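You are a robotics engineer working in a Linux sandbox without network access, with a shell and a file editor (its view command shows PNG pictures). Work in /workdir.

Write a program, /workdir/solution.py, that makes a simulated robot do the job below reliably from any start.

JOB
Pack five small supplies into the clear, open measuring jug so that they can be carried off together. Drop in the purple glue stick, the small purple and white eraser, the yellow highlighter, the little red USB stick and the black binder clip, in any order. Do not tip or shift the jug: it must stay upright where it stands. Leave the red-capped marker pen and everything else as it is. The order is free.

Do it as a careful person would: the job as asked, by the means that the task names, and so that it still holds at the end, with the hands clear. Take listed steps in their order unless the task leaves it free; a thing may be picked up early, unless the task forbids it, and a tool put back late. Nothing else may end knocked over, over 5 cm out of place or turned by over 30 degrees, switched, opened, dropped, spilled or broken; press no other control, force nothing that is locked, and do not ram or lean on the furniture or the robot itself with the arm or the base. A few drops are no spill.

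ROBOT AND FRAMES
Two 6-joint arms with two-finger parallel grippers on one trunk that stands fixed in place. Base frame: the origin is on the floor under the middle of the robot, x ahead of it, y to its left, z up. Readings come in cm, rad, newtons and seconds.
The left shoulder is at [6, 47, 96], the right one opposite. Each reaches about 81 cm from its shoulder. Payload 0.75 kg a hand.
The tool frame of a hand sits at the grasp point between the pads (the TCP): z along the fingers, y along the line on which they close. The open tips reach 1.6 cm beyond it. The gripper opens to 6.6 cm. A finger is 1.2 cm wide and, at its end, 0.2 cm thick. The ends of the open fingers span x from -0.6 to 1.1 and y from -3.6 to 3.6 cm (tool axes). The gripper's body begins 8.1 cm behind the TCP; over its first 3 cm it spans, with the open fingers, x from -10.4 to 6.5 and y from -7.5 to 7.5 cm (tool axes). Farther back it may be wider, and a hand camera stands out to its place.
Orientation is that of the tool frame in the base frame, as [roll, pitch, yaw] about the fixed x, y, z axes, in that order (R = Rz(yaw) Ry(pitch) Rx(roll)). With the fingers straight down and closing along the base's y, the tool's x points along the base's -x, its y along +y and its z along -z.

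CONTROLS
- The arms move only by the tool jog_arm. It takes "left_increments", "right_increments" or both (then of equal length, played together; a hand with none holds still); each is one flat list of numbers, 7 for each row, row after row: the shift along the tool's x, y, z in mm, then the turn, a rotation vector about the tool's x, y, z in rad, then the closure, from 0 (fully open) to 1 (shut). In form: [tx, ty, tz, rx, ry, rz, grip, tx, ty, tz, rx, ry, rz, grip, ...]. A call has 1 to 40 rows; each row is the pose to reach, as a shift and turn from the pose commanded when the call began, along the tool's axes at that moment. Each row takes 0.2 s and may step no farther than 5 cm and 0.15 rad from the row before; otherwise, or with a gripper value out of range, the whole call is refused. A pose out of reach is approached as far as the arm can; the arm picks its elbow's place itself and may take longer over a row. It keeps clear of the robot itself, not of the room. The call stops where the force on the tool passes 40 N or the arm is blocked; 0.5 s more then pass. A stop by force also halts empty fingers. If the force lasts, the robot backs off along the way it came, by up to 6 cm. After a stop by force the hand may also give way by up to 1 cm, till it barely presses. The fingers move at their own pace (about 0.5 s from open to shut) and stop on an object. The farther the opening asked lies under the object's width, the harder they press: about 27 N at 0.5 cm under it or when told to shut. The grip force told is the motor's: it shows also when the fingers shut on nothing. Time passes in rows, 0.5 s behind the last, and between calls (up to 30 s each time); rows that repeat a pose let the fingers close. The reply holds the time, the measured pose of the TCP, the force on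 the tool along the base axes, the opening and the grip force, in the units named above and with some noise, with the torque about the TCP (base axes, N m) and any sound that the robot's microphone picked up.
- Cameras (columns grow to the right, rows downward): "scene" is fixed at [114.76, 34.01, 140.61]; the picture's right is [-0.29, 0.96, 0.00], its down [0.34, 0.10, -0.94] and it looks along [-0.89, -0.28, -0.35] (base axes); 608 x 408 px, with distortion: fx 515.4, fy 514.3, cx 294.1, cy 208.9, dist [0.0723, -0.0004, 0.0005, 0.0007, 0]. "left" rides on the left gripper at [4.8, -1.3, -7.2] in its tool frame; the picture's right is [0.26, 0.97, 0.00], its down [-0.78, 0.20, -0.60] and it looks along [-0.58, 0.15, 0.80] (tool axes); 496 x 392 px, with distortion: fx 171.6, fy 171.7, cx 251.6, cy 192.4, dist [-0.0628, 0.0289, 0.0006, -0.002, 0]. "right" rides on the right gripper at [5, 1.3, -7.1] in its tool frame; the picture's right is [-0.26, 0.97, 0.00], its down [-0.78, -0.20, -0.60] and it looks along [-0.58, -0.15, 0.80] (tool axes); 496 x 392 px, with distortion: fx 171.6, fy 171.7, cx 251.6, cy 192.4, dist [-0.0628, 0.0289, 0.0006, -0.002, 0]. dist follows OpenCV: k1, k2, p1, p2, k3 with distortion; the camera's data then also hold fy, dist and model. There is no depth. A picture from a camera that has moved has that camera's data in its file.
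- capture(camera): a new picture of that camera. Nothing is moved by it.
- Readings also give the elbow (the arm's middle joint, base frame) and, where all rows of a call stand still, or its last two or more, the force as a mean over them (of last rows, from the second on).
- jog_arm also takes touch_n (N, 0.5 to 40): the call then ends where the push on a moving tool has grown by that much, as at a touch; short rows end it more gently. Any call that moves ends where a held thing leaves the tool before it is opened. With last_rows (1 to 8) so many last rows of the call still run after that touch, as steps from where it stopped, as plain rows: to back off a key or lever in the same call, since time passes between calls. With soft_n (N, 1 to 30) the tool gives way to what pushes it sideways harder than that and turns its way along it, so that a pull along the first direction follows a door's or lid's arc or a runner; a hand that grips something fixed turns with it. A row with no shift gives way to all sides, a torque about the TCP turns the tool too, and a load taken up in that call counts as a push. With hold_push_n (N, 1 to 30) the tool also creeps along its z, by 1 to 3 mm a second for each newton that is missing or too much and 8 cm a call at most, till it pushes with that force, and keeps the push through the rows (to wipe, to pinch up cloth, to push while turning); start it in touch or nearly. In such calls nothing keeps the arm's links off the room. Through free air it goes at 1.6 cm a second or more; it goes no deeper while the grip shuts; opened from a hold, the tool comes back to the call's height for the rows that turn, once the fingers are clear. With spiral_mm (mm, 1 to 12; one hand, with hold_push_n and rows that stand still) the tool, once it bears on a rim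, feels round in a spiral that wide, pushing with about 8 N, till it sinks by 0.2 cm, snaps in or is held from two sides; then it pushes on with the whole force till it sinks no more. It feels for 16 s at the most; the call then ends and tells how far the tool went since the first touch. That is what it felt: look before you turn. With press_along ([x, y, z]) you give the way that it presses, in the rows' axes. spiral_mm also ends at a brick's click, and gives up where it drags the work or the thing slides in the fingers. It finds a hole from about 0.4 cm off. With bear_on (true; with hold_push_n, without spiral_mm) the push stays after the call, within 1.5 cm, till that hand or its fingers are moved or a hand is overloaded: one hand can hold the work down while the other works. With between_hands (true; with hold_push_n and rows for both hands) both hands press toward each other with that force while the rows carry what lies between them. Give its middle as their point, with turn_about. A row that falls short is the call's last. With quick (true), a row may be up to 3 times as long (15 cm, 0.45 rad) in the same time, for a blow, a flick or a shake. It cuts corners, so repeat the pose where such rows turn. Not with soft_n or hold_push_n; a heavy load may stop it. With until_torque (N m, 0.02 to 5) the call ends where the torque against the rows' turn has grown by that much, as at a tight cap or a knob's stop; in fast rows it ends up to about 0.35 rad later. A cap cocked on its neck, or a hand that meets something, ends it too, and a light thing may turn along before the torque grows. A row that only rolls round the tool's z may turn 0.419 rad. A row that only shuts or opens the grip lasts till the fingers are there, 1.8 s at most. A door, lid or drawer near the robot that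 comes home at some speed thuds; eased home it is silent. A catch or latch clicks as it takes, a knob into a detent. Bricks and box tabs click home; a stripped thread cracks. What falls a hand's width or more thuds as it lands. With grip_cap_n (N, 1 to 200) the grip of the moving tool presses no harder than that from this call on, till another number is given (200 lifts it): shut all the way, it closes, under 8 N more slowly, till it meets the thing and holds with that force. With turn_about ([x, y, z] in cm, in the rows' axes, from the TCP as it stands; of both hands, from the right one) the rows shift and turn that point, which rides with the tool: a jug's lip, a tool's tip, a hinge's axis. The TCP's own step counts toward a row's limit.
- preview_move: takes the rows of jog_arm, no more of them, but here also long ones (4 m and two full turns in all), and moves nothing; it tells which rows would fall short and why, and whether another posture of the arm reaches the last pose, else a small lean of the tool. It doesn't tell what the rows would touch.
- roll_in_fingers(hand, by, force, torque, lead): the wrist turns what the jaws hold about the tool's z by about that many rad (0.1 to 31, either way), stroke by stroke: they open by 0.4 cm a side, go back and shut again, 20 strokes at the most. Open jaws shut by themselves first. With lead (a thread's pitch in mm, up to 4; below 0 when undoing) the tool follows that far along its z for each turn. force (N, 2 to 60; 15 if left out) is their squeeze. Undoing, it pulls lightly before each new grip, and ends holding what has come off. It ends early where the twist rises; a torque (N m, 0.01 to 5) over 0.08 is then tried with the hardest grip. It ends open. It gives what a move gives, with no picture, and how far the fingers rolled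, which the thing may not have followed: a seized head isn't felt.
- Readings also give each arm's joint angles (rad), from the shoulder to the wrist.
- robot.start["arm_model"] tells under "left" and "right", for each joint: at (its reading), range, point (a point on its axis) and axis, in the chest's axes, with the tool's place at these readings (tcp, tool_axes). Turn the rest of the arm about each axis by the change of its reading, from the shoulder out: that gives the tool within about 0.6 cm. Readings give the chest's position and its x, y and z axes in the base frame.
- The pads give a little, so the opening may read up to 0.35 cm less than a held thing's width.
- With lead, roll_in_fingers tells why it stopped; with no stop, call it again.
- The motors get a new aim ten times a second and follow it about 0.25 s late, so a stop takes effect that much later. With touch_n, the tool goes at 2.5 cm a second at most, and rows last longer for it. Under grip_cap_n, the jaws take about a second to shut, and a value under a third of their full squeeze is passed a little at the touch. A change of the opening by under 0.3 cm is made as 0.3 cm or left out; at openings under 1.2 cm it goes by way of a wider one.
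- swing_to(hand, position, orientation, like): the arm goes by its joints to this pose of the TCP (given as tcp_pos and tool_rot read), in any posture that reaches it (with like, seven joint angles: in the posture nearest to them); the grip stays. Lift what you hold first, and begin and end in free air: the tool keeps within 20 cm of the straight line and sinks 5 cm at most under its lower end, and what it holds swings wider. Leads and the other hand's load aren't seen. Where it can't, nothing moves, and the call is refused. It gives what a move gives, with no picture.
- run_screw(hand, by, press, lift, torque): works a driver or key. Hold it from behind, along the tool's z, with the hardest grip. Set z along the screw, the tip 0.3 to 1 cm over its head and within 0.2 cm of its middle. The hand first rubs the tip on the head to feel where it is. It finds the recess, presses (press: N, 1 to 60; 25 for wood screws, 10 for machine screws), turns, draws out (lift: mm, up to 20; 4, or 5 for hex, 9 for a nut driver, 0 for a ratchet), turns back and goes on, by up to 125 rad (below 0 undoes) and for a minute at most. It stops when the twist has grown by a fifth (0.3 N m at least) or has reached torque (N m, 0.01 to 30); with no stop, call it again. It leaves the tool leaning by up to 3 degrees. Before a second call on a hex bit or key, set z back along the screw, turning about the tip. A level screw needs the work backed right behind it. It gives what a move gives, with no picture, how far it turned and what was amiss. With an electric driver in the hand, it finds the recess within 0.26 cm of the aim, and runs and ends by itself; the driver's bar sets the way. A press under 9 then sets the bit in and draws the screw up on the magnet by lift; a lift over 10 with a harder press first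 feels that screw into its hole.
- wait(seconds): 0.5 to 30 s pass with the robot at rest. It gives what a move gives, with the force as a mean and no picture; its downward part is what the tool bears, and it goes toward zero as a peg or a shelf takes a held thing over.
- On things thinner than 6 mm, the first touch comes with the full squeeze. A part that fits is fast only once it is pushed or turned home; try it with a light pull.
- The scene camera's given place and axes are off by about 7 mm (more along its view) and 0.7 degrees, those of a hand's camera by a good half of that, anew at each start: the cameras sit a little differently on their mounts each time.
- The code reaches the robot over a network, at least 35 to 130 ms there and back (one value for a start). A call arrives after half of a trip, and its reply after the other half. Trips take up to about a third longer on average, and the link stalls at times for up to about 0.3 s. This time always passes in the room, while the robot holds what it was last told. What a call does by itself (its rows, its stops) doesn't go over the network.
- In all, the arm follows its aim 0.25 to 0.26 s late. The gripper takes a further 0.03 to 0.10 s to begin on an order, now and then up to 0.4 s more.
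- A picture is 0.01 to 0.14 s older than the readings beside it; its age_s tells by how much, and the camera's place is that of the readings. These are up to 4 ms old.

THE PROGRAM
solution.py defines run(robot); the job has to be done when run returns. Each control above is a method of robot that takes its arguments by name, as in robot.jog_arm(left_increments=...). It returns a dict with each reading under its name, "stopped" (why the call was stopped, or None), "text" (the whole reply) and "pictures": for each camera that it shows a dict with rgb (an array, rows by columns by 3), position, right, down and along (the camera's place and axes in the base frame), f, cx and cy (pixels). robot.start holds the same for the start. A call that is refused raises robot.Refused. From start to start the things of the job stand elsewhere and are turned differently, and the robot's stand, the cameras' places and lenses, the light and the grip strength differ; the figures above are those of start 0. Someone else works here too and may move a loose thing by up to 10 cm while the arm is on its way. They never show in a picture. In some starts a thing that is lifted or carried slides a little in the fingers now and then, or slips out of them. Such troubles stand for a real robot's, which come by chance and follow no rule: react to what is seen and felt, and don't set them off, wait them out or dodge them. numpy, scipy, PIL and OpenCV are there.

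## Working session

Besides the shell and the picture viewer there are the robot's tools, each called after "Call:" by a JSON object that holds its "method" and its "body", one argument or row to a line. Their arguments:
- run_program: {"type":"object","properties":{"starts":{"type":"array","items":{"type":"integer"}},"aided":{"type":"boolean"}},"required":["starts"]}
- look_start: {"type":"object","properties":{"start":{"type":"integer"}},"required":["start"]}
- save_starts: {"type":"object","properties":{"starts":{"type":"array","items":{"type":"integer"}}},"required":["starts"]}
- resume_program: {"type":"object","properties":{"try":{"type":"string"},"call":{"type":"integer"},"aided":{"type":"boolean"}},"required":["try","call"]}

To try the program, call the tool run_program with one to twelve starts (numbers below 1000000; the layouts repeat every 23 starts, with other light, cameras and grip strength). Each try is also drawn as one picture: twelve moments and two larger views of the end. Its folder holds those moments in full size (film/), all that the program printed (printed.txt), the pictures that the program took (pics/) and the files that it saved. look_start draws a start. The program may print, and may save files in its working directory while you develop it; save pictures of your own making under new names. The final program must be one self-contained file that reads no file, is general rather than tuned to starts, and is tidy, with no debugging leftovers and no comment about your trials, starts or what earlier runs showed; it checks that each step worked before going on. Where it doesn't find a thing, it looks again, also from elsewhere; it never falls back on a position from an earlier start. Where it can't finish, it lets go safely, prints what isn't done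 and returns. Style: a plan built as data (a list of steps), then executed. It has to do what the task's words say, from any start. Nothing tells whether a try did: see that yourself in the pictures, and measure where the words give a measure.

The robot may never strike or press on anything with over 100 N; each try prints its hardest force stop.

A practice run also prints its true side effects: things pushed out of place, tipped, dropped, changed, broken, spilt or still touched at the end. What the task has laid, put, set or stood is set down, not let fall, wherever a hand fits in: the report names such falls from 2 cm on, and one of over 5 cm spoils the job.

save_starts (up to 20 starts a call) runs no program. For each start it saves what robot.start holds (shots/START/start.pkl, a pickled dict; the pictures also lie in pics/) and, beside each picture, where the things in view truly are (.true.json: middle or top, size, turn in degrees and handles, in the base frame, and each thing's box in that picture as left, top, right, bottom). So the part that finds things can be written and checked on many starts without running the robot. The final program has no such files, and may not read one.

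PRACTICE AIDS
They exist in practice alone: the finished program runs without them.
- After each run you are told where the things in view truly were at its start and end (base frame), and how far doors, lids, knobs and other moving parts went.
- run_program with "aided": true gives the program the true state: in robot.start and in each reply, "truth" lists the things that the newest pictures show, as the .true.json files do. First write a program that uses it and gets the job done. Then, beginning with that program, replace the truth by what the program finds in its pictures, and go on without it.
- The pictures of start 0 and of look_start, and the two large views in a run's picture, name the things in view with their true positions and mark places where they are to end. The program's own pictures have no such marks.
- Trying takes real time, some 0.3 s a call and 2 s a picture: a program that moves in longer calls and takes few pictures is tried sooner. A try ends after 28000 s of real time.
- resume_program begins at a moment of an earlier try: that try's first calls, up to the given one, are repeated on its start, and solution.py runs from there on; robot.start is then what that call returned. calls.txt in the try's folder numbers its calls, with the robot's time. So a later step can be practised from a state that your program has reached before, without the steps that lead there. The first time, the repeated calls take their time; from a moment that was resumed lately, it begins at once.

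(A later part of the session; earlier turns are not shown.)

```bash
cd /workdir/dev && ls && ls /workdir && wc -l src/*.py && cat build.py
```

```text
aims.py
base.py
build.py
calls.py
closing.py
drops.py
ed.py
fing.py
jugerr.py
kin.py
kin2.py
kin3.py
lag.py
lib.py
manh.py
marker.py
mc.py
mount.py
mounts.pkl
moves.py
off.py
pics.py
prints.py
qual.py
recorder.py
replay.py
rot2.py
rot3.py
rots.pkl
sc.sh
score.py
slide.py
slip.py
slip2.py
src
t1.py
t10.py
t11.py
t12.py
t13.py
t14.py
t15.py
t16.py
t17.py
t2.py
t3.py
t4.py
t5.py
t6.py
t7.py
t8.py
t9.py
t9b.py
dev
pics
runs
shots
solution.py
start0
summ.py
  465 src/a_base.py
   28 src/b1_bench.py
   72 src/b2_jug.py
  279 src/b3_things.py
  203 src/c_plan.py
  364 src/d_job.py
 1411 total
import glob,sys,re
s=''.join(open(f).read() for f in sorted(glob.glob('/workdir/dev/src/*.py')))
if 'final' in sys.argv: s=re.sub(r'^ *log\(.*\n','',s,flags=re.M)
else: s+=open('/workdir/dev/recorder.py').read()
for f in sys.argv[1:]:
    if f.endswith('.py'): s+=open(f).read()
compile(s,'solution.py','exec'); open('/workdir/solution.py','w').write(s); print(len(s.split('\n')),'lines')
```

```bash
cd /workdir/dev && cat src/a_base.py src/d_job.py
```

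```text
"""Pack five small supplies into the measuring jug.

Lengths are in cm and angles in rad, in the base frame. A tool pose is the vector
[x, y, z, lean about x, lean about y, yaw]; with its last three at zero the fingers
point straight down and close along y.
"""
import itertools
from collections import Counter, namedtuple

import cv2
import numpy as np
from scipy.ndimage import map_coordinates
from scipy.optimize import least_squares, minimize
from scipy.spatial.transform import Rotation

UP = np.array([0.0, 0.0, 1.0])
FINGERS_DOWN = np.diag([-1.0, 1.0, -1.0])
TABLE_Z = 85.0
BENCH_DEPTH = 38.0
COMPASS = np.array([[np.cos(angle), np.sin(angle)] for angle in np.radians(np.arange(0, 360, 15))])

# Reach that is left unused: along a nearly straight arm the joints' friction reads as a large force.
ELBOW_SPARE = 4.2
# How much harder (N) the fingers press on the table for each cm that they are told to go down.
ARM_STIFFNESS = 18.0
SIDES = ("left", "right")
NO_LOAD = np.zeros((0, 3))
OPEN_WIDTH = 6.6
TIP = np.array([0.25, 0.0, 1.6])
# Cross sections of a finger: z, x from, x to, then y from and y to beyond half the opening.
FINGER_SECTIONS = np.array([
    [1.6, -0.25, 0.75, 0.0, 0.15],
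    [-3.4, -2.05, 2.2, 0.45, 2.2],
    [-4.5, -2.45, 3.1, 0.55, 2.6],
    [-5.7, -2.8, 3.3, 0.6, 2.9],
    [-6.6, -2.8, 0.0, 0.6, 2.9],
])
# Opposite corners of the gripper's rail, its camera, its housing and the wrist.
GRIPPER_BODY = [
    ((-2.4, -7.5, -11.3), (2.4, 7.5, -8.1)),
    ((4.0, -3.0, -11.0), (6.7, 3.0, -7.0)),
    ((-12.5, -2.3, -16.0), (-6.0, 2.3, -10.8)),
    ((-3.2, -3.2, -24.0), (3.2, 3.2, -11.3)),
]
# The outline of a finger as its hand's camera sees it: x, y beyond half the opening, z.
FINGER_OUTLINE = np.array([[1.35, 1.55, -1.5], [0.75, 0.08, 1.6], [-0.25, 0.0, 1.6], [-2.41, 0.6, -4.5]])


# ---------------------------------------------------------------- geometry

def unit(v):
    return v / np.maximum(np.linalg.norm(v, axis=-1, keepdims=True), 1e-9)


def dot(a, b):
    return np.sum(a * b, axis=-1)


def wrap(angle, period=2 * np.pi):
    return (angle + period / 2) % period - period / 2


def turn(rotation_vector):
    return Rotation.from_rotvec(rotation_vector).as_matrix()


def heading(angle):
    return np.stack([np.cos(angle), np.sin(angle), np.zeros_like(angle)], axis=-1)


def on_table(xy, height=0.0):
    return np.array([xy[0], xy[1], TABLE_Z + height])


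def combinations(*axes):
    return np.array(list(itertools.product(*axes)), dtype=float)


def box_edges(low, high, spacing=1.2):
    """Points along the twelve edges of a box."""
    axes = [np.linspace(a, b, int(np.ceil((b - a) / spacing)) + 1) for a, b in zip(low, high)]
    points = combinations(*axes)
    return points[(np.isclose(points, low) | np.isclose(points, high)).sum(axis=1) >= 2]


def orientation(pose):
    """The rotation matrix of a pose, or of each of many."""
    return turn(pose[..., 3:] * [1, 1, 0]) @ turn(pose[..., 3:] * UP) @ FINGERS_DOWN


def as_pose(position, rotation):
    fingers = rotation[..., 2]
    lean = unit(np.cross(fingers, UP)) * np.arccos(np.clip(-fingers[..., 2:], -1, 1))
    level = turn(-lean) @ rotation @ FINGERS_DOWN
    yaw = np.arctan2(level[..., 1, :1], level[..., 0, :1])
    return np.concatenate([position, lean[..., :2], yaw], axis=-1)


def shifted(pose, shift):
    moved = np.array(pose, dtype=float)
    moved[..., :3] += shift
    return moved


def carried(poses, points):
    """Where points of the tool frame are at each pose."""
    return poses[..., None, :3] + points @ np.swapaxes(orientation(poses), -1, -2)


def leaning(position, yaw, lean):
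    """The pose whose fingers close level and lean away from the camera's side."""
    yaw, lean = np.asarray(yaw, dtype=float), np.asarray(lean, dtype=float)
    return np.concatenate([position, np.cross(heading(yaw), UP) * lean[..., None] + yaw[..., None] * UP], axis=-1)


def drawn_back(poses, distance):
    return shifted(poses, -np.asarray(distance)[..., None] * orientation(poses)[..., 2])


def paced(poses, step, angle_step=0.1):
    """Evenly spaced poses along the line through the given ones, without the first."""
    change = np.diff(poses, axis=0)
    steps = np.maximum(np.linalg.norm(change[:, :3], axis=1) / step, np.linalg.norm(change[:, 3:], axis=1) / angle_step)
    passed = np.append(0, np.cumsum(steps + 1e-6))
    stations = np.linspace(0, passed[-1], int(np.ceil(passed[-1])) + 1)[1:]
    return np.column_stack([np.interp(stations, passed, column) for column in np.transpose(poses)])


# ---------------------------------------------------------------- pictures

def sample(image, pixels, outside=0.0):
    return map_coordinates(image, [pixels[..., 1], pixels[..., 0]], order=1, cval=outside, output=float)


def fill_hull(mask, pixels, value=1):
    corners = np.clip(np.round(pixels), -5000, 5000).astype(np.int32)
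    cv2.fillConvexPoly(mask, cv2.convexHull(corners), value)
    return mask


def grown(mask, pixels):
    kernel = cv2.getStructuringElement(cv2.MORPH_ELLIPSE, (2 * pixels + 1,) * 2)
    return cv2.dilate(mask.astype(np.uint8), kernel) > 0


class View:
    """A picture without lens distortion, with the place of its camera."""

    def __init__(self, picture, camera):
        self.camera = camera
        self.focal = np.array([picture["f"], picture.get("fy", picture["f"])])
        self.centre = np.array([picture["cx"], picture["cy"]])
        matrix = np.array([[self.focal[0], 0, self.centre[0]], [0, self.focal[1], self.centre[1]], [0, 0, 1]])
        rgb = np.ascontiguousarray(picture["rgb"], dtype=np.uint8)
        rows, columns = rgb.shape[:2]
        distortion = np.array(picture.get("dist", np.zeros(5)), dtype=float)
        x, y = cv2.initUndistortRectifyMap(matrix, distortion, None, matrix, (columns, rows), cv2.CV_32FC1)
        self.rgb = cv2.remap(rgb, x, y, cv2.INTER_CUBIC, borderMode=cv2.BORDER_REPLICATE)
        self.grey = cv2.cvtColor(self.rgb, cv2.COLOR_RGB2GRAY)
        self.free = np.zeros((rows, columns), np.uint8)
        self.free[1:-1, 1:-1] = ((x > 0) & (x < columns - 1) & (y > 0) & (y < rows - 1))[1:-1, 1:-1]
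        self.position = np.array(picture["position"], dtype=float)
        axes = np.array([picture["right"], picture["down"], picture["along"]], dtype=float)
        self.rotation = Rotation.from_matrix(axes.T).as_matrix()

    def pixels_of(self, local):
        return local[..., :2] / np.maximum(local[..., 2:], 0.2) * self.focal + self.centre

    def project(self, points):
        return self.pixels_of((points - self.position) @ self.rotation)

    def local_rays(self, pixels):
        flat = (pixels - self.centre) / self.focal
        return unit(np.concatenate([flat, np.ones_like(flat[..., :1])], axis=-1))

    def on_level(self, pixels, height=0.0):
        """Where the pixels' rays meet the level that lies this high over the table."""
        rays = self.local_rays(pixels) @ self.rotation.T
        return self.position + rays * (TABLE_Z + height - self.position[2]) / np.minimum(rays[..., 2:], -1e-3)

    def sees(self, points):
        return sample(self.free, self.project(points)) > 0.99

    def outline(self, points):
        return fill_hull(np.zeros_like(self.free), self.project(points)) > 0

    def straight_edges(self):
        """The two ends of each straight edge, in pixels."""
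        detector = cv2.createLineSegmentDetector(cv2.LSD_REFINE_STD, 0.9, 0.7, 1.5)
        found = detector.detect((255 * (self.grey / 255.0) ** 0.7).astype(np.uint8))[0]
        ends = np.zeros((0, 2, 2)) if found is None else found.reshape(-1, 2, 2).astype(float)
        keep = np.linalg.norm(ends[:, 1] - ends[:, 0], axis=1) > 14
        for share in (0.15, 0.5, 0.85):
            keep &= sample(self.free, share * ends[:, 0] + (1 - share) * ends[:, 1]) > 0.99
        return ends[keep]

    def edge_planes(self):
        """For each straight edge, the normal of its plane through the camera, and its length."""
        ends = self.straight_edges()
        rays = self.local_rays(ends)
        return unit(np.cross(rays[:, 0], rays[:, 1])), np.linalg.norm(ends[:, 1] - ends[:, 0], axis=1)


def square_up(normals, lengths, axes, spread, guesses):
    """The small turns about each edge's axes that best make the edges run along x, y or z."""
    noise = np.hypot(0.003, 0.35 / lengths)
    effect = np.cross(axes, normals[:, None])

    def agreement(angles):
        miss = np.abs(normals + np.einsum("k,nkj->nj", angles, effect)).min(axis=1)
        return np.sqrt(lengths) @ np.exp(-0.5 * miss ** 2 / (noise ** 2 + 0.015 ** 2))

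    angles = np.array(max(guesses, key=agreement))
    for sweep in range(12):
        turned = normals
        for k in reversed(range(len(angles))):
            turned = Rotation.from_rotvec(axes[:, k] * angles[k]).apply(turned)
        nearest = np.eye(3)[np.abs(turned).argmin(axis=1)]
        miss = dot(turned, nearest)
        slope = dot(axes, np.cross(turned, nearest)[:, None])
        weight = 1 / (noise * (1 + (miss / np.hypot(2 * noise, 0.03 * 0.6 ** sweep)) ** 2)) ** 2
        stiffness = (slope.T * weight) @ slope + np.diag(4 / spread ** 2)
        angles = angles - np.linalg.solve(stiffness, slope.T @ (weight * miss) + 4 * angles / spread ** 2)
    return angles


# ---------------------------------------------------------------- arms

def gripper_points(opening):
    """Points along the edges of the fingers and of the gripper's body, in the tool frame."""
    levels = np.arange(TIP[2], FINGER_SECTIONS[-1, 0], -0.8)
    sections = [np.interp(-levels, -FINGER_SECTIONS[:, 0], column) for column in FINGER_SECTIONS.T]
    finger = np.vstack([combinations((x0, x1), (y0, y1), [z]) for z, x0, x1, y0, y1 in zip(*sections)])
    finger[:, 1] += opening / 2
    return np.vstack([finger, finger * [1, -1, 1], *(box_edges(low, high, 1.6) for low, high in GRIPPER_BODY)])


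class Setback(Exception):
    """A step did not work out."""


class Arm:
    """One arm with its gripper and camera. Poses are the true ones, not the motors' readings."""

    # How far off the base, shoulder, forearm, wrist bend, wrist roll and camera mount may read.
    OFFSET_SPREAD = np.radians([1.0, 1.0, 3.5, 2.5, 3.0, 0.4, 0.4])

    def __init__(self, robot, side):
        self.robot, self.side, self.reading = robot, side, robot.start
        model = robot.start["arm_model"][side]
        points = np.array(model["point"], dtype=float)
        shoulder, elbow, wrist = points[1], points[3], points[5]
        self.shoulder = np.array(robot.start["chest position"]) + shoulder @ np.array(robot.start["chest axes"])
        self.upper_arm = np.linalg.norm(elbow - shoulder)
        self.forearm = np.linalg.norm(wrist - elbow)
        self.hand = np.linalg.norm(model["tcp"] - wrist)
        self.outward = np.sign(self.shoulder[1])
        self.offsets = np.zeros(len(self.OFFSET_SPREAD))
        self.opening = OPEN_WIDTH
        self.load = NO_LOAD
        self.mount = None
        self.edges = []

    def read(self):
        rotation = Rotation.from_euler("xyz", self.reading[self.side + "_tool_rot"]).as_matrix()
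        return np.array(self.reading[self.side + "_tcp_pos"], dtype=float), rotation

    @property
    def width(self):
        return self.reading[self.side + "_grip_width"]

    @property
    def holding(self):
        return self.width > 0.5

    @property
    def push(self):
        return self.reading[self.side + "_ft_force"][2]

    @property
    def pose(self):
        position, rotation = self.read()
        shift, correction = self.misreading(position, rotation)
        pose = as_pose(position + shift, correction @ rotation)
        return self.unwound(pose, self.reading[self.side + "_joint angles"][-1])

    @property
    def shape(self):
        return np.vstack([gripper_points(self.opening), self.load])

    def bearing(self, point):
        return np.arctan2(point[..., 1] - self.shoulder[1], point[..., 0] - self.shoulder[0])

    def unwound(self, pose, wrist_roll=0.0):
        """The same pose, with the yaw by which the wrist gets there."""
        middle = self.bearing(pose) + self.outward * wrist_roll
        return np.concatenate([pose[..., :5], (middle + wrap(pose[..., 5] - middle))[..., None]], axis=-1)

    def skeleton(self, position, rotation):
        """The elbow, the wrist and the axes that the offsets turn about."""
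        wrist = position - self.hand * rotation[..., 2]
        reach = np.linalg.norm(wrist - self.shoulder, axis=-1, keepdims=True)
        ahead = (wrist - self.shoulder) / reach
        across = unit(np.cross(UP, ahead))
        along = (reach ** 2 + self.upper_arm ** 2 - self.forearm ** 2) / (2 * reach)
        rise = np.sqrt(np.maximum(self.upper_arm ** 2 - along ** 2, 0))
        elbow = self.shoulder + along * ahead + rise * np.cross(ahead, across)
        forearm = unit(wrist - elbow)
        x, y, z = np.moveaxis(rotation, -1, 0)
        axes = [np.broadcast_to(UP, z.shape), across, forearm, unit(np.cross(forearm, z)), z, x, y]
        return elbow, wrist, np.stack(axes, axis=-2)

    def misreading(self, position, rotation, joints=5):
        """The shift and the turn from the pose that is read to the true one."""
        axes = self.skeleton(position, rotation)[2]
        total = np.eye(3)
        for k in range(joints):
            total = total @ turn(axes[..., k, :] * self.offsets[k])
        return np.cross(self.offsets[2:4] @ axes[..., 2:4, :], self.hand * (rotation[..., 2] + UP)), total

    def as_read(self, poses):
        position, wanted = poses[..., :3], orientation(poses)
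        rotation = wanted
        for _ in range(2):
            shift, correction = self.misreading(position, rotation)
            position, rotation = poses[..., :3] - shift, np.swapaxes(correction, -1, -2) @ wanted
        return position, rotation

    def slack(self, poses):
        """What is left to the arm's limits (cm, or steps of 0.1 rad): in stretch, and in all."""
        _, wrist, axes = self.skeleton(*self.as_read(poses))
        _, across, forearm, bend_axis, z, _, y = np.moveaxis(axes, -2, 0)
        reach = self.upper_arm + self.forearm - ELBOW_SPARE - np.linalg.norm(wrist - self.shoulder, axis=-1)
        bend = np.arccos(np.clip(dot(forearm, z), -1, 1))
        twist = np.arccos(np.clip(dot(across, bend_axis), -1, 1))
        yaw = poses[..., 5] - self.bearing(poses)
        roll = yaw + wrap(np.arctan2(dot(np.cross(y, bend_axis), z), dot(y, bend_axis)) - yaw)
        stretch = np.minimum(reach, 10 * (2.13 - bend))
        return stretch, np.min([stretch, 10 * (bend - 0.4), 10 * (1.4 - twist), 10 * (2.95 - np.abs(roll))], axis=0)

    def within_reach(self, poses, distance=0.0):
        """The poses drawn back by distance, the fingers leant away from the shoulder as far as the arm needs it."""
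        poses = np.array(poses, dtype=float)
        away = np.cross(heading(self.bearing(poses)), UP)
        for _ in range(30):
            short = np.maximum(-self.slack(drawn_back(poses, distance))[0], 0)
< truncated lines 347-513 >
...rm = self.arm
        if self.world.room(arm.pose, arm.shape) < TRAVEL_ROOM or arm.pose[2] < TABLE_Z + 12:
            arm.move(plan_retreat(self.world, arm), step=1.5, tolerance=1.0)
        self.world.caution = CAUTIONS[0]

    def rest(self):
        if self.arm:
            self.travel(self.arm, self.station(self.arm, *REST), tolerance=3.0)
            self.arm = None

    def notice(self, views, least_quality=GOOD_SIGHT, packed_too=False):
        """Take note of the things that show well enough on the table. Returns all that may be showing."""
        world = self.world
        forms = [form for form in FORMS if packed_too or form.name not in world.packed]
        seen = [one for view in views for one in sightings(view, forms, world.bench, world.jug)]
        found = identify(seen, world.things, world.packed)
        for name, (thing, quality) in found.items():
            unexpected = name in world.things or name in world.packed
            if quality > (FAIR_SIGHT if in_place(thing, world.things) else CLEAR_SIGHT if unexpected else least_quality):
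                world.things[name] = thing
        world.packed = [name for name in world.packed if name not in world.things]
        return found

    def forget(self, name):
        if name in self.world.things:
            self.last_seen[name] = self.world.things.pop(name).xy

    def sweep(self, near=None):
        """Views of the whole work strip, one by one, from other places each time and starting near a place."""
        shift = next(self.sweep_shifts)
        places = combinations((-36, -20, -6, 6, 20, 36), (7, 20))[:, ::-1] + [self.world.bench[0], shift]
        if near is not None:
            places = [near] + sorted(places, key=lambda xy: (xy[1] * near[1] < 0, np.linalg.norm(xy - near)))
        for xy in places:
            arm = self.arms["left" if xy[1] > 0 else "right"]
            for pose in viewpoints(self.world, arm, xy, 0.0, 0.0)[:1]:
                self.travel(arm, pose, tolerance=3.0)
                if arm.opening < OPEN_WIDTH:
                    arm.set_opening(OPEN_WIDTH)
                yield arm.look()

    # Getting to know the bench.

    def look_around(self, side):
        arm, change = self.arms[side], np.array(next(self.lookout_changes[side]))
        snapshots = [arm.snapshot()]
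        for lookout in LOOKOUTS:
            self.travel(arm, self.station(arm, *lookout + change))
            snapshots.append(arm.snapshot())
        self.survey += arm.calibrate(snapshots)

    def locate_bench(self):
        self.world.bench = find_bench(self.survey)
        if self.world.bench is None:
            raise Setback("the edges of the bench are not to be seen")
        place, evidence = find_jug(self.survey, np.array([self.world.bench[0] + 13.5, 0]), (10.5, 25))
        if np.sum(evidence > 0.35) < 2:
            raise Setback("the jug is not to be seen")
        self.world.jug = place
        self.world.handles = find_handle(self.survey, place)

    def locate_jug(self, side, beyond=4.0):
        """Measure the jug's place with the camera of a hand that is to reach into it. Returns the view."""
        arm, world, views = self.arms[side], self.world, []
        poses = viewpoints(world, arm, world.jug, 0.42, beyond)[:1] + viewpoints(world, arm, world.jug, 0.3, -5)[1:]
        for pose in poses:
            self.travel(arm, pose)
            views.append(arm.look())
            _, there = find_jug(views, world.jug, (1.5, 1.5))
            other, elsewhere = find_jug(views, np.array([world.bench[0] + 13.5, world.jug[1]]), (10.5, 12))
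            log("jug", _, there, other, elsewhere)
            if len(views) > 1 and elsewhere.mean() > max(0.38, there.mean() + 0.15):
                world.jug, self.jug_views, self.jug_places = other, {side: [] for side in SIDES}, {}
            elif there[-1] < max(0.25, elsewhere[-1] - 0.1):
                continue
            self.jug_views[side].append(views[-1])
            world.jug = self.jug_places[side] = find_jug(self.jug_views[side][-4:], world.jug, (2.0, 2.0))[0]
            log("  fused", world.jug)
            return views[-1]
        raise Setback("the jug is not to be seen")

    def locate_things(self):
        views = self.survey + self.jug_views["left"] + self.jug_views["right"]
        self.world.handles = find_handle(views, self.world.jug)
        self.notice(views)
        self.surveyed = True
        log("bench", self.world.bench, "handles", np.degrees(self.world.handles), list(self.world.things))

    # Packing one thing.

    def find(self, name):
        things, views = self.world.things, []
        for view in self.sweep(self.last_seen.get(name)) if name not in things else ():
            views.append(view)
            self.notice(views[-2:])
            if name in things:
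                return
        self.notice(views, FAIR_SIGHT)
        if name not in things:
            raise Setback(f"the {name} is not to be seen on the table")

    def aim(self, name, from_close):
        """Look at the thing from where the hand is, and bring the grasp into line with it."""
        _, before, pose, opening = self.grasp
        view = self.arm.look()
        now, quality = self.notice([view]).get(name, (None, 0.0))
        if quality <= FAIR_SIGHT:
            if from_close and shows_at(view, before, self.world.bench):
                return
            raise Setback(f"the {name} does not show well where it was")
        if apart(now, before) > (0.9 if from_close else 2.0):
            raise Setback(f"the {name} is not where it was")
        turned = 0.0 if now.form.shape == "upright" else wrap(now.yaw - before.yaw, np.pi)
        log("  aim", now.xy, now.xy - before.xy, np.degrees(wrap(now.yaw - before.yaw)))
        if now.form != before.form or abs(turned) > 0.3:
            raise Setback(f"the {name} lies otherwise than it did")
        rotation = turn(turned * UP)
        position = on_table(now.xy) + rotation @ (pose[:3] - on_table(before.xy))
        self.grasp = self.grasp._replace(thing=now, pose=np.append(position, rotation @ pose[3:] + turned * UP))
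        path = approach(self.grasp, np.linspace(0, HOVER, 9))
        if self.world.room(path, gripper_points(opening), ("table", name)).min() < 0:
            raise Setback(f"the hand has no room at the {name}")

    def choose_grasp(self, name):
        """Each time that a thing proves hard to get at, the hand may go nearer to the obstacles."""
        self.target = name
        self.tries[name] += 1
        for caution in CAUTIONS[:self.tries[name]]:
            self.world.caution = caution
            self.grasp = plan_grasp(self.world, self.arms.values(), self.world.things[name], self.failed_grasps)
            if self.grasp:
                log(name, self.grasp.arm.side, self.grasp.pose[:3], np.degrees(self.grasp.pose[3:]), self.grasp.opening, tuple(caution))
                return
        raise Setback(f"no hand can get at the {name}")

    def hover(self, name):
        self.travel(self.grasp.arm, approach(self.grasp, [HOVER])[0], tolerance=0.8)
        self.arm.set_opening(self.grasp.opening)
        self.aim(name, from_close=False)

    def close_in(self, name):
        self.arm.move(approach(self.grasp, np.linspace(HOVER - 1, 5.5, 6)), step=1.5, tolerance=0.5)
        self.aim(name, from_close=True)

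    def go_down(self):
        """Go the last bit of the way to the grasp; beside a thing that lies, until the tips barely touch the table."""
        arm, thing, pose, _ = self.grasp
        if thing.form.shape == "upright":
            arm.move(approach(self.grasp, [4.5]), step=1.0, tolerance=0.3)
            arm.move(approach(self.grasp, [3, 1.5, 0]), step=0.7, tolerance=0.3)
            return
        arm.move(approach(self.grasp, [4, 2.6]), step=0.8, tolerance=0.25)
        for _ in range(3):
            arm.follow([drawn_back(pose, min(arm.pose[2] - pose[2], 0.3)), shifted(pose, -0.5 * UP)], step=0.4)
            log("  touch", arm.pose[2] - pose[2], arm.reading[arm.side + "_ft_force"], bool(arm.reading["stopped"]))
            if arm.reading["stopped"] or arm.push > TOUCH or arm.pose[2] < pose[2] + 0.1:
                break
        arm.follow(shifted(arm.pose, max(arm.push, 0) / ARM_STIFFNESS * UP))
        if arm.pose[2] > pose[2] + 0.9:
            raise Setback("the fingers met something above the table")

    def grip(self, name):
        arm = self.arm
        self.go_down()
        arm.set_opening(0.0)
        log("  grip", arm.pose[:3] - self.grasp.pose[:3], np.degrees(arm.pose[3:] - self.grasp.pose[3:]), arm.width, arm.push)
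        if not any(abs(arm.width + 0.1 - form.width) < 0.55 for form in FORMS if form.name == name):
            raise Setback(f"the fingers did not get the {name}")
        arm.load = load_of(self.grasp.thing, arm.pose)
        self.forget(name)

    def check_hold(self, name):
        if not self.arm.holding:
            raise Setback(f"the {name} has slipped from the fingers")

    def lift(self, name):
        self.retreat()
        self.check_hold(name)

    def carry(self, name):
        self.locate_jug(self.arm.side)
        self.check_hold(name)

    def drop(self, name):
        arm = self.arm
        pose, _ = plan_drop(self.world, arm, arm.load, arm.width)
        if pose is None:
            raise Setback(f"the {name} does not go into the jug as it is held")
        rise = TABLE_Z + JUG_HEIGHT + 3.5 - carried(pose, arm.shape)[:, 2].min()
        path = arm.within_reach(np.linspace(shifted(pose, rise * UP), pose, 8))
        self.travel(arm, path[0], tolerance=0.6)
        arm.move(path[1:3], step=1.0, tolerance=0.4)
        arm.move(path[3:], step=1.0, tolerance=0.5)
        log("  drop", pose[:3], np.degrees(pose[3:]), arm.pose[:3] - pose[:3], arm.width, "mid", carried(arm.pose, arm.load).mean(axis=0) - on_table(self.world.jug))
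        self.check_hold(name)
        arm.set_opening(arm.width + 1.4)
        arm.load, self.grasp = NO_LOAD, None
        self.world.packed.append(name)
        arm.move(path[-2::-1], step=1.0, tolerance=1.0)

    def confirm(self, name):
        """The thing must show in the jug or, if it is hidden in there, nowhere on the table."""
        views = [self.locate_jug(self.arm.side)]
        if not shows_in_jug(views[0], name, self.world.bench, self.world.jug):
            views.extend(self.sweep())
        self.notice(views, packed_too=True)
        if name not in self.world.packed:
            raise Setback(f"the {name} has landed beside the jug")

    def inspect(self):
        """Look the table over; what shows there does not count as packed."""
        self.notice(list(self.sweep()), packed_too=True)
        self.inspected = list(self.world.packed)

    # After a setback.

    def note_loss(self):
        """If the load has slipped out, note where: it fell into the jug, or is to be looked for."""
        arm = self.arm
        if arm and len(arm.load) and not arm.holding:
            place = carried(arm.pose, arm.load).mean(axis=0)[:2]
            self.last_seen[self.target], arm.load = place, NO_LOAD
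            if np.linalg.norm(place - self.world.jug) < jug_radius(JUG_HEIGHT) + 2:
                self.world.packed.append(self.target)

    def put_back(self):
        """Set a thing that is still held down where it was taken."""
        arm, grasp = self.arm, self.grasp
        if arm and len(arm.load):
            if np.linalg.norm((arm.pose - grasp.pose)[:3]) > 4:
                self.retreat()
                self.travel(arm, approach(grasp, [HOVER])[0], tolerance=0.8)
                arm.move(approach(grasp, np.linspace(HOVER - 1, 5.5, 6)), step=1.5)
            self.go_down()
            arm.load = NO_LOAD

    def put_down(self):
        """Lower a thing that is still held straight down, as far as there is room."""
        arm = self.arm
        if arm and len(arm.load):
            path = shifted(np.tile(arm.pose, (80, 1)), -0.5 * np.arange(80)[:, None] * UP)
            arm.follow(path[np.argmin(self.world.room(path, arm.shape) > 0)], step=0.8)
            arm.load = NO_LOAD

    def back_off(self):
        """Open the fingers, get the hand into free air, and trust no more where the thing was."""
        arm, grasp = self.arm, self.grasp
        if grasp:
            self.failed_grasps.append(grasp)
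            grasp.arm.set_opening(grasp.opening)
            self.grasp = None
        self.forget(self.target)
        if arm and self.surveyed:
            self.retreat()


# ---------------------------------------------------------------- the plan

SUPPLIES = ["highlighter", "glue stick", "eraser", "USB stick", "binder clip"]
ROUNDS = 3
ATTEMPTS = 4

Step = namedtuple("Step", "action arguments", defaults=[()])
# Steps that belong together, and the test that tells whether they have done their work.
Stage = namedtuple("Stage", "steps done")

SURVEY = [
    *(Step(Job.look_around, (side,)) for side in SIDES),
    Step(Job.locate_bench),
    *(Step(Job.locate_jug, (side, beyond)) for side in SIDES for beyond in (-8, 2)),
    Step(Job.locate_things),
]
PACKING = [Job.find, Job.choose_grasp, Job.hover, Job.close_in, Job.grip, Job.lift, Job.carry, Job.drop, Job.confirm]
RECOVERIES = [[Step(Job.note_loss), Step(unload), Step(Job.back_off)]
              for unload in (Job.put_back, Job.put_back, Job.put_down, Job.put_down)]
PARKINGS = [[Step(Job.rest)], [Step(Job.back_off), Step(Job.rest)]]


def packing_stage(name):
    return Stage([Step(action, (name,)) for action in PACKING], lambda job: name in job.world.packed)


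def build_plan():
    """Survey the bench, then pack and inspect in rounds, of which the later ones take up what is left."""
    survey = Stage(SURVEY, lambda job: job.surveyed)
    inspection = Stage([Step(Job.inspect)], lambda job: job.inspected == job.world.packed)
    return [survey, *[*map(packing_stage, SUPPLIES), inspection] * ROUNDS]


def run(robot):
    job = Job(robot)

    def execute(steps):
        for step in steps:
            try:
                step.action(job, *step.arguments)
            except (Setback, robot.Refused) as setback:
                print(f"{step.action.__name__}: {setback}")
                return False
        return True

    def work_on(stage):
        """Try a stage until it is done, recovering in between. Returns whether the job can go on."""
        for _ in range(ATTEMPTS):
            if stage.done(job) or execute(stage.steps):
                break
            if not any(execute(recovery) for recovery in RECOVERIES):
                return False
        return job.surveyed

    for stage in build_plan():
        if not work_on(stage):
            break
    if not any(execute(parking) for parking in PARKINGS):
        print("Not done: one hand is not back at its resting place.")
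    missing = [name for name in SUPPLIES if name not in job.world.packed]
    print("Not done: still to pack: " + ", ".join(missing) if missing else "All five supplies are in the jug.")
```

```bash
cd /workdir/dev && sed -n 340,465p src/a_base.py; sed -n 1,60p src/d_job.py
```

```text
    def within_reach(self, poses, distance=0.0):
        """The poses drawn back by distance, the fingers leant away from the shoulder as far as the arm needs it."""
        poses = np.array(poses, dtype=float)
        away = np.cross(heading(self.bearing(poses)), UP)
        for _ in range(30):
            short = np.maximum(-self.slack(drawn_back(poses, distance))[0], 0)
            if short.max() < 0.05:
                break
            poses[..., 3:] += away * np.minimum(short / (self.hand + distance), 0.1)[..., None]
        return drawn_back(poses, distance)

    def jog(self, increments, **options):
        rows = np.column_stack([increments, np.full(len(increments), 1 - self.opening / OPEN_WIDTH)])
        self.reading = self.robot.jog_arm(**{self.side + "_increments": rows.ravel().tolist()}, **options)
        return self.reading["stopped"]

    def follow(self, poses, step=2.5, **options):
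        """Move through the poses, by step each row. Returns why the move was stopped, if it was."""
        while len(poses):
            poses = paced(np.vstack([self.pose, poses]), step)
            position, rotation = self.read()
            positions, rotations = self.as_read(poses[:20])
            turns = Rotation.from_matrix(rotation.T @ rotations).as_rotvec()
            if self.jog(np.hstack([10 * (positions - position) @ rotation, turns]), **options):
                return self.reading["stopped"]
            poses = poses[20:]
            if len(poses) and len(paced([self.pose, poses[0]], 2.5)) > 3:
                return f"the {self.side} hand falls behind its way"
        return None

    def move(self, poses, step=2.5, tolerance=0.8):
        """Move through the poses, and make up for what the soft joints lack of the last one."""
        goal = np.atleast_2d(poses)[-1]
        for _ in range(4):
            if self.follow(poses, step):
                raise Setback(self.reading["stopped"])
            if np.linalg.norm((self.pose - goal) * [1, 1, 0.6, 5, 5, 3]) < tolerance:
                return
            poses = goal
        if np.linalg.norm((self.pose - goal)[:3]) > tolerance + 1.0:
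            raise Setback(f"the {self.side} hand does not get where it should")

    def set_opening(self, opening):
        """A stop by force halts the fingers too, so they are then told once more."""
        self.opening = float(np.clip(opening, 0, OPEN_WIDTH))
        if self.jog(np.zeros((3, 6))):
            self.jog(np.zeros((3, 6)))

    def snapshot(self, picture=None):
        """A picture of this hand's camera, with the hand's readings."""
        picture = picture or self.robot.capture(camera=self.side)["pictures"][self.side]
        return View(picture, self.side), *self.read(), self.width

    def calibrate(self, snapshots):
        """Learn the camera's place from the open fingers and the offsets from the room's edges."""
        self.mount = self.find_mount(snapshots)
        for snapshot in snapshots:
            self.note_edges(*snapshot)
        steps = np.radians(np.arange(-9, 9.1, 1.5))
        self.fit_offsets(combinations([0], [0], steps, steps[1:-1], steps, [0], [0]))
        return [self.place_camera(*snapshot[:3]) for snapshot in snapshots]

    def look(self):
        snapshot = self.snapshot()
        self.note_edges(*snapshot)
        self.fit_offsets([self.offsets])
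        return self.place_camera(*snapshot[:3])

    def find_mount(self, snapshots):
        lens = snapshots[0][0]
        given = np.mean([(view.position - at) @ rotation for view, at, rotation, _ in snapshots], axis=0)
        axes = Rotation.from_matrix([rotation.T @ view.rotation for view, _, rotation, _ in snapshots])
        axes = axes.mean().as_matrix()
        blend = np.mean([view.grey for view, _, _, _ in snapshots], axis=0)
        points, normals = [], []
        for side in (-1, 1):
            corners = (FINGER_OUTLINE + [0, OPEN_WIDTH / 2, 0]) * [1, side, 1]
            for a, b, count in zip(corners, corners[1:], (10, 4, 12)):
                along = side * unit(lens.pixels_of((b - given) @ axes) - lens.pixels_of((a - given) @ axes))
                points.extend(np.linspace(a, b, count + 2)[1:-1])
                normals.extend([[-along[1], along[0]]] * count)
        points, normals = np.array(points), np.array(normals)

        def contrast(places, image, gap):
            pixels = lens.pixels_of((points - places[..., None, :]) @ axes)
            outer, inner = sample(image, pixels + gap * normals), sample(image, pixels - gap * normals)
            return np.mean((outer - inner) / np.sqrt(outer + inner + 10), axis=-1)

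        steps = np.arange(-1.8, 1.81, 0.15)
        places = given + combinations(steps, steps, steps)
        rough = places[contrast(places, cv2.GaussianBlur(blend, (0, 0), 1.5), 3).argmax()]
        sharp = cv2.GaussianBlur(blend, (0, 0), 0.8)
        simplex = np.vstack([rough, rough + 0.1 * np.eye(3)])
        best = minimize(lambda place: -contrast(place, sharp, 1), rough, method="Nelder-Mead",
                        options={"initial_simplex": simplex, "xatol": 0.005})
        return best.x, axes

    def note_edges(self, view, position, rotation, width):
        """Blank out the gripper and its load, and keep the straight edges of the rest."""
        place, axes = self.mount
        view.free[int(0.86 * len(view.free)):] = 0
        for side, k in itertools.product((-1, 1), range(len(FINGER_SECTIONS) - 1)):
            corners = [[x, side * (width / 2 + y), z + 0.1] for z, x0, x1, y0, y1 in FINGER_SECTIONS[k:k + 2]
                       for x in (x0 - 0.12, x1 + 0.12) for y in (y0 - 0.12, y1 + 0.12)]
            fill_hull(view.free, view.pixels_of((corners - place) @ axes), 0)
        if len(self.load):
            fill_hull(view.free, view.pixels_of((self.load - place) @ axes), 0)
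        if position[2] > TABLE_Z + 15:
            normals, lengths = view.edge_planes()
            joint_axes = np.tile(self.skeleton(position, rotation)[2], (len(lengths), 1, 1))
            self.edges.append((normals @ (rotation @ axes).T, lengths, joint_axes))

    def fit_offsets(self, guesses):
        normals, lengths, axes = (np.concatenate(column) for column in zip(*self.edges))
        if len(lengths) > 20:
            self.offsets = square_up(normals, lengths, axes, self.OFFSET_SPREAD, guesses)

    def place_camera(self, view, position, rotation):
        place, axes = self.mount
        shift, correction = self.misreading(position, rotation)
        view.position = position + shift + correction @ rotation @ place
        view.rotation = self.misreading(position, rotation, len(self.offsets))[1] @ rotation @ axes
        return view


# ---------------------------------------------------------------- the steps of the job

# Where the left hand first looks around from: x, y, z, yaw and lean. The right hand mirrors it.
LOOKOUTS = [(31, 38, 112, 0.0, 0.05), (33, 20, 112, -0.45, 0.1), (41, 30, 113, -1.57, 0.0), (40, 15, 112, -1.2, 0.2)]
LOOKOUT_CHANGES = [(0, 0, 0, 0, 0), (-4, -6, 1, 0.25, 0.1), (-2, 7, -2, -0.25, 0.1)]
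REST = (28, 42, 114, 0.0, 0.0)
FAIR_SIGHT, GOOD_SIGHT, CLEAR_SIGHT = 0.17, 0.27, 0.35
# The upward force (N) that is more than the friction of a sinking arm.
TOUCH = 10.0


class Job:
    """The steps of the job. Each raises Setback unless it finds that it has worked."""

    def __init__(self, robot):
        self.arms = {side: Arm(robot, side) for side in SIDES}
        self.world = World()
        self.arm = None
        self.target = None
        self.tries = Counter()
        self.grasp = None
        self.failed_grasps = []
        self.last_seen = {}
        self.survey = []
        self.jug_views = {side: [] for side in SIDES}
        self.jug_places = {}
        self.lookout_changes = {side: itertools.cycle(LOOKOUT_CHANGES) for side in SIDES}
        self.sweep_shifts = itertools.cycle([0.0, 7.0, -7.0])
        self.surveyed = False
        self.inspected = []

    # Moving and looking.

    def station(self, arm, x, y, z, yaw, lean):
        return arm.within_reach(leaning([x, arm.outward * y, z], arm.outward * yaw, lean))

    def travel(self, arm, goal, tolerance=1.5):
        """Take the arm to the goal, once the other one is out of the way."""
        if self.arm is not arm:
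            self.rest()
            self.arm, self.world.jug = arm, self.jug_places.get(arm.side, self.world.jug)
        if self.world.jug is None:
            arm.move(arm.within_reach(paced([arm.pose, goal], 2.0)), tolerance=3.0)
        else:
            arm.move(plan_route(self.world, arm, goal), tolerance=tolerance)

    def retreat(self):
        arm = self.arm
        if self.world.room(arm.pose, arm.shape) < TRAVEL_ROOM or arm.pose[2] < TABLE_Z + 12:
            arm.move(plan_retreat(self.world, arm), step=1.5, tolerance=1.0)
        self.world.caution = CAUTIONS[0]

    def rest(self):
        if self.arm:
            self.travel(self.arm, self.station(self.arm, *REST), tolerance=3.0)
            self.arm = None

    def notice(self, views, least_quality=GOOD_SIGHT, packed_too=False):
        """Take note of the things that show well enough on the table. Returns all that may be showing."""
        world = self.world
```

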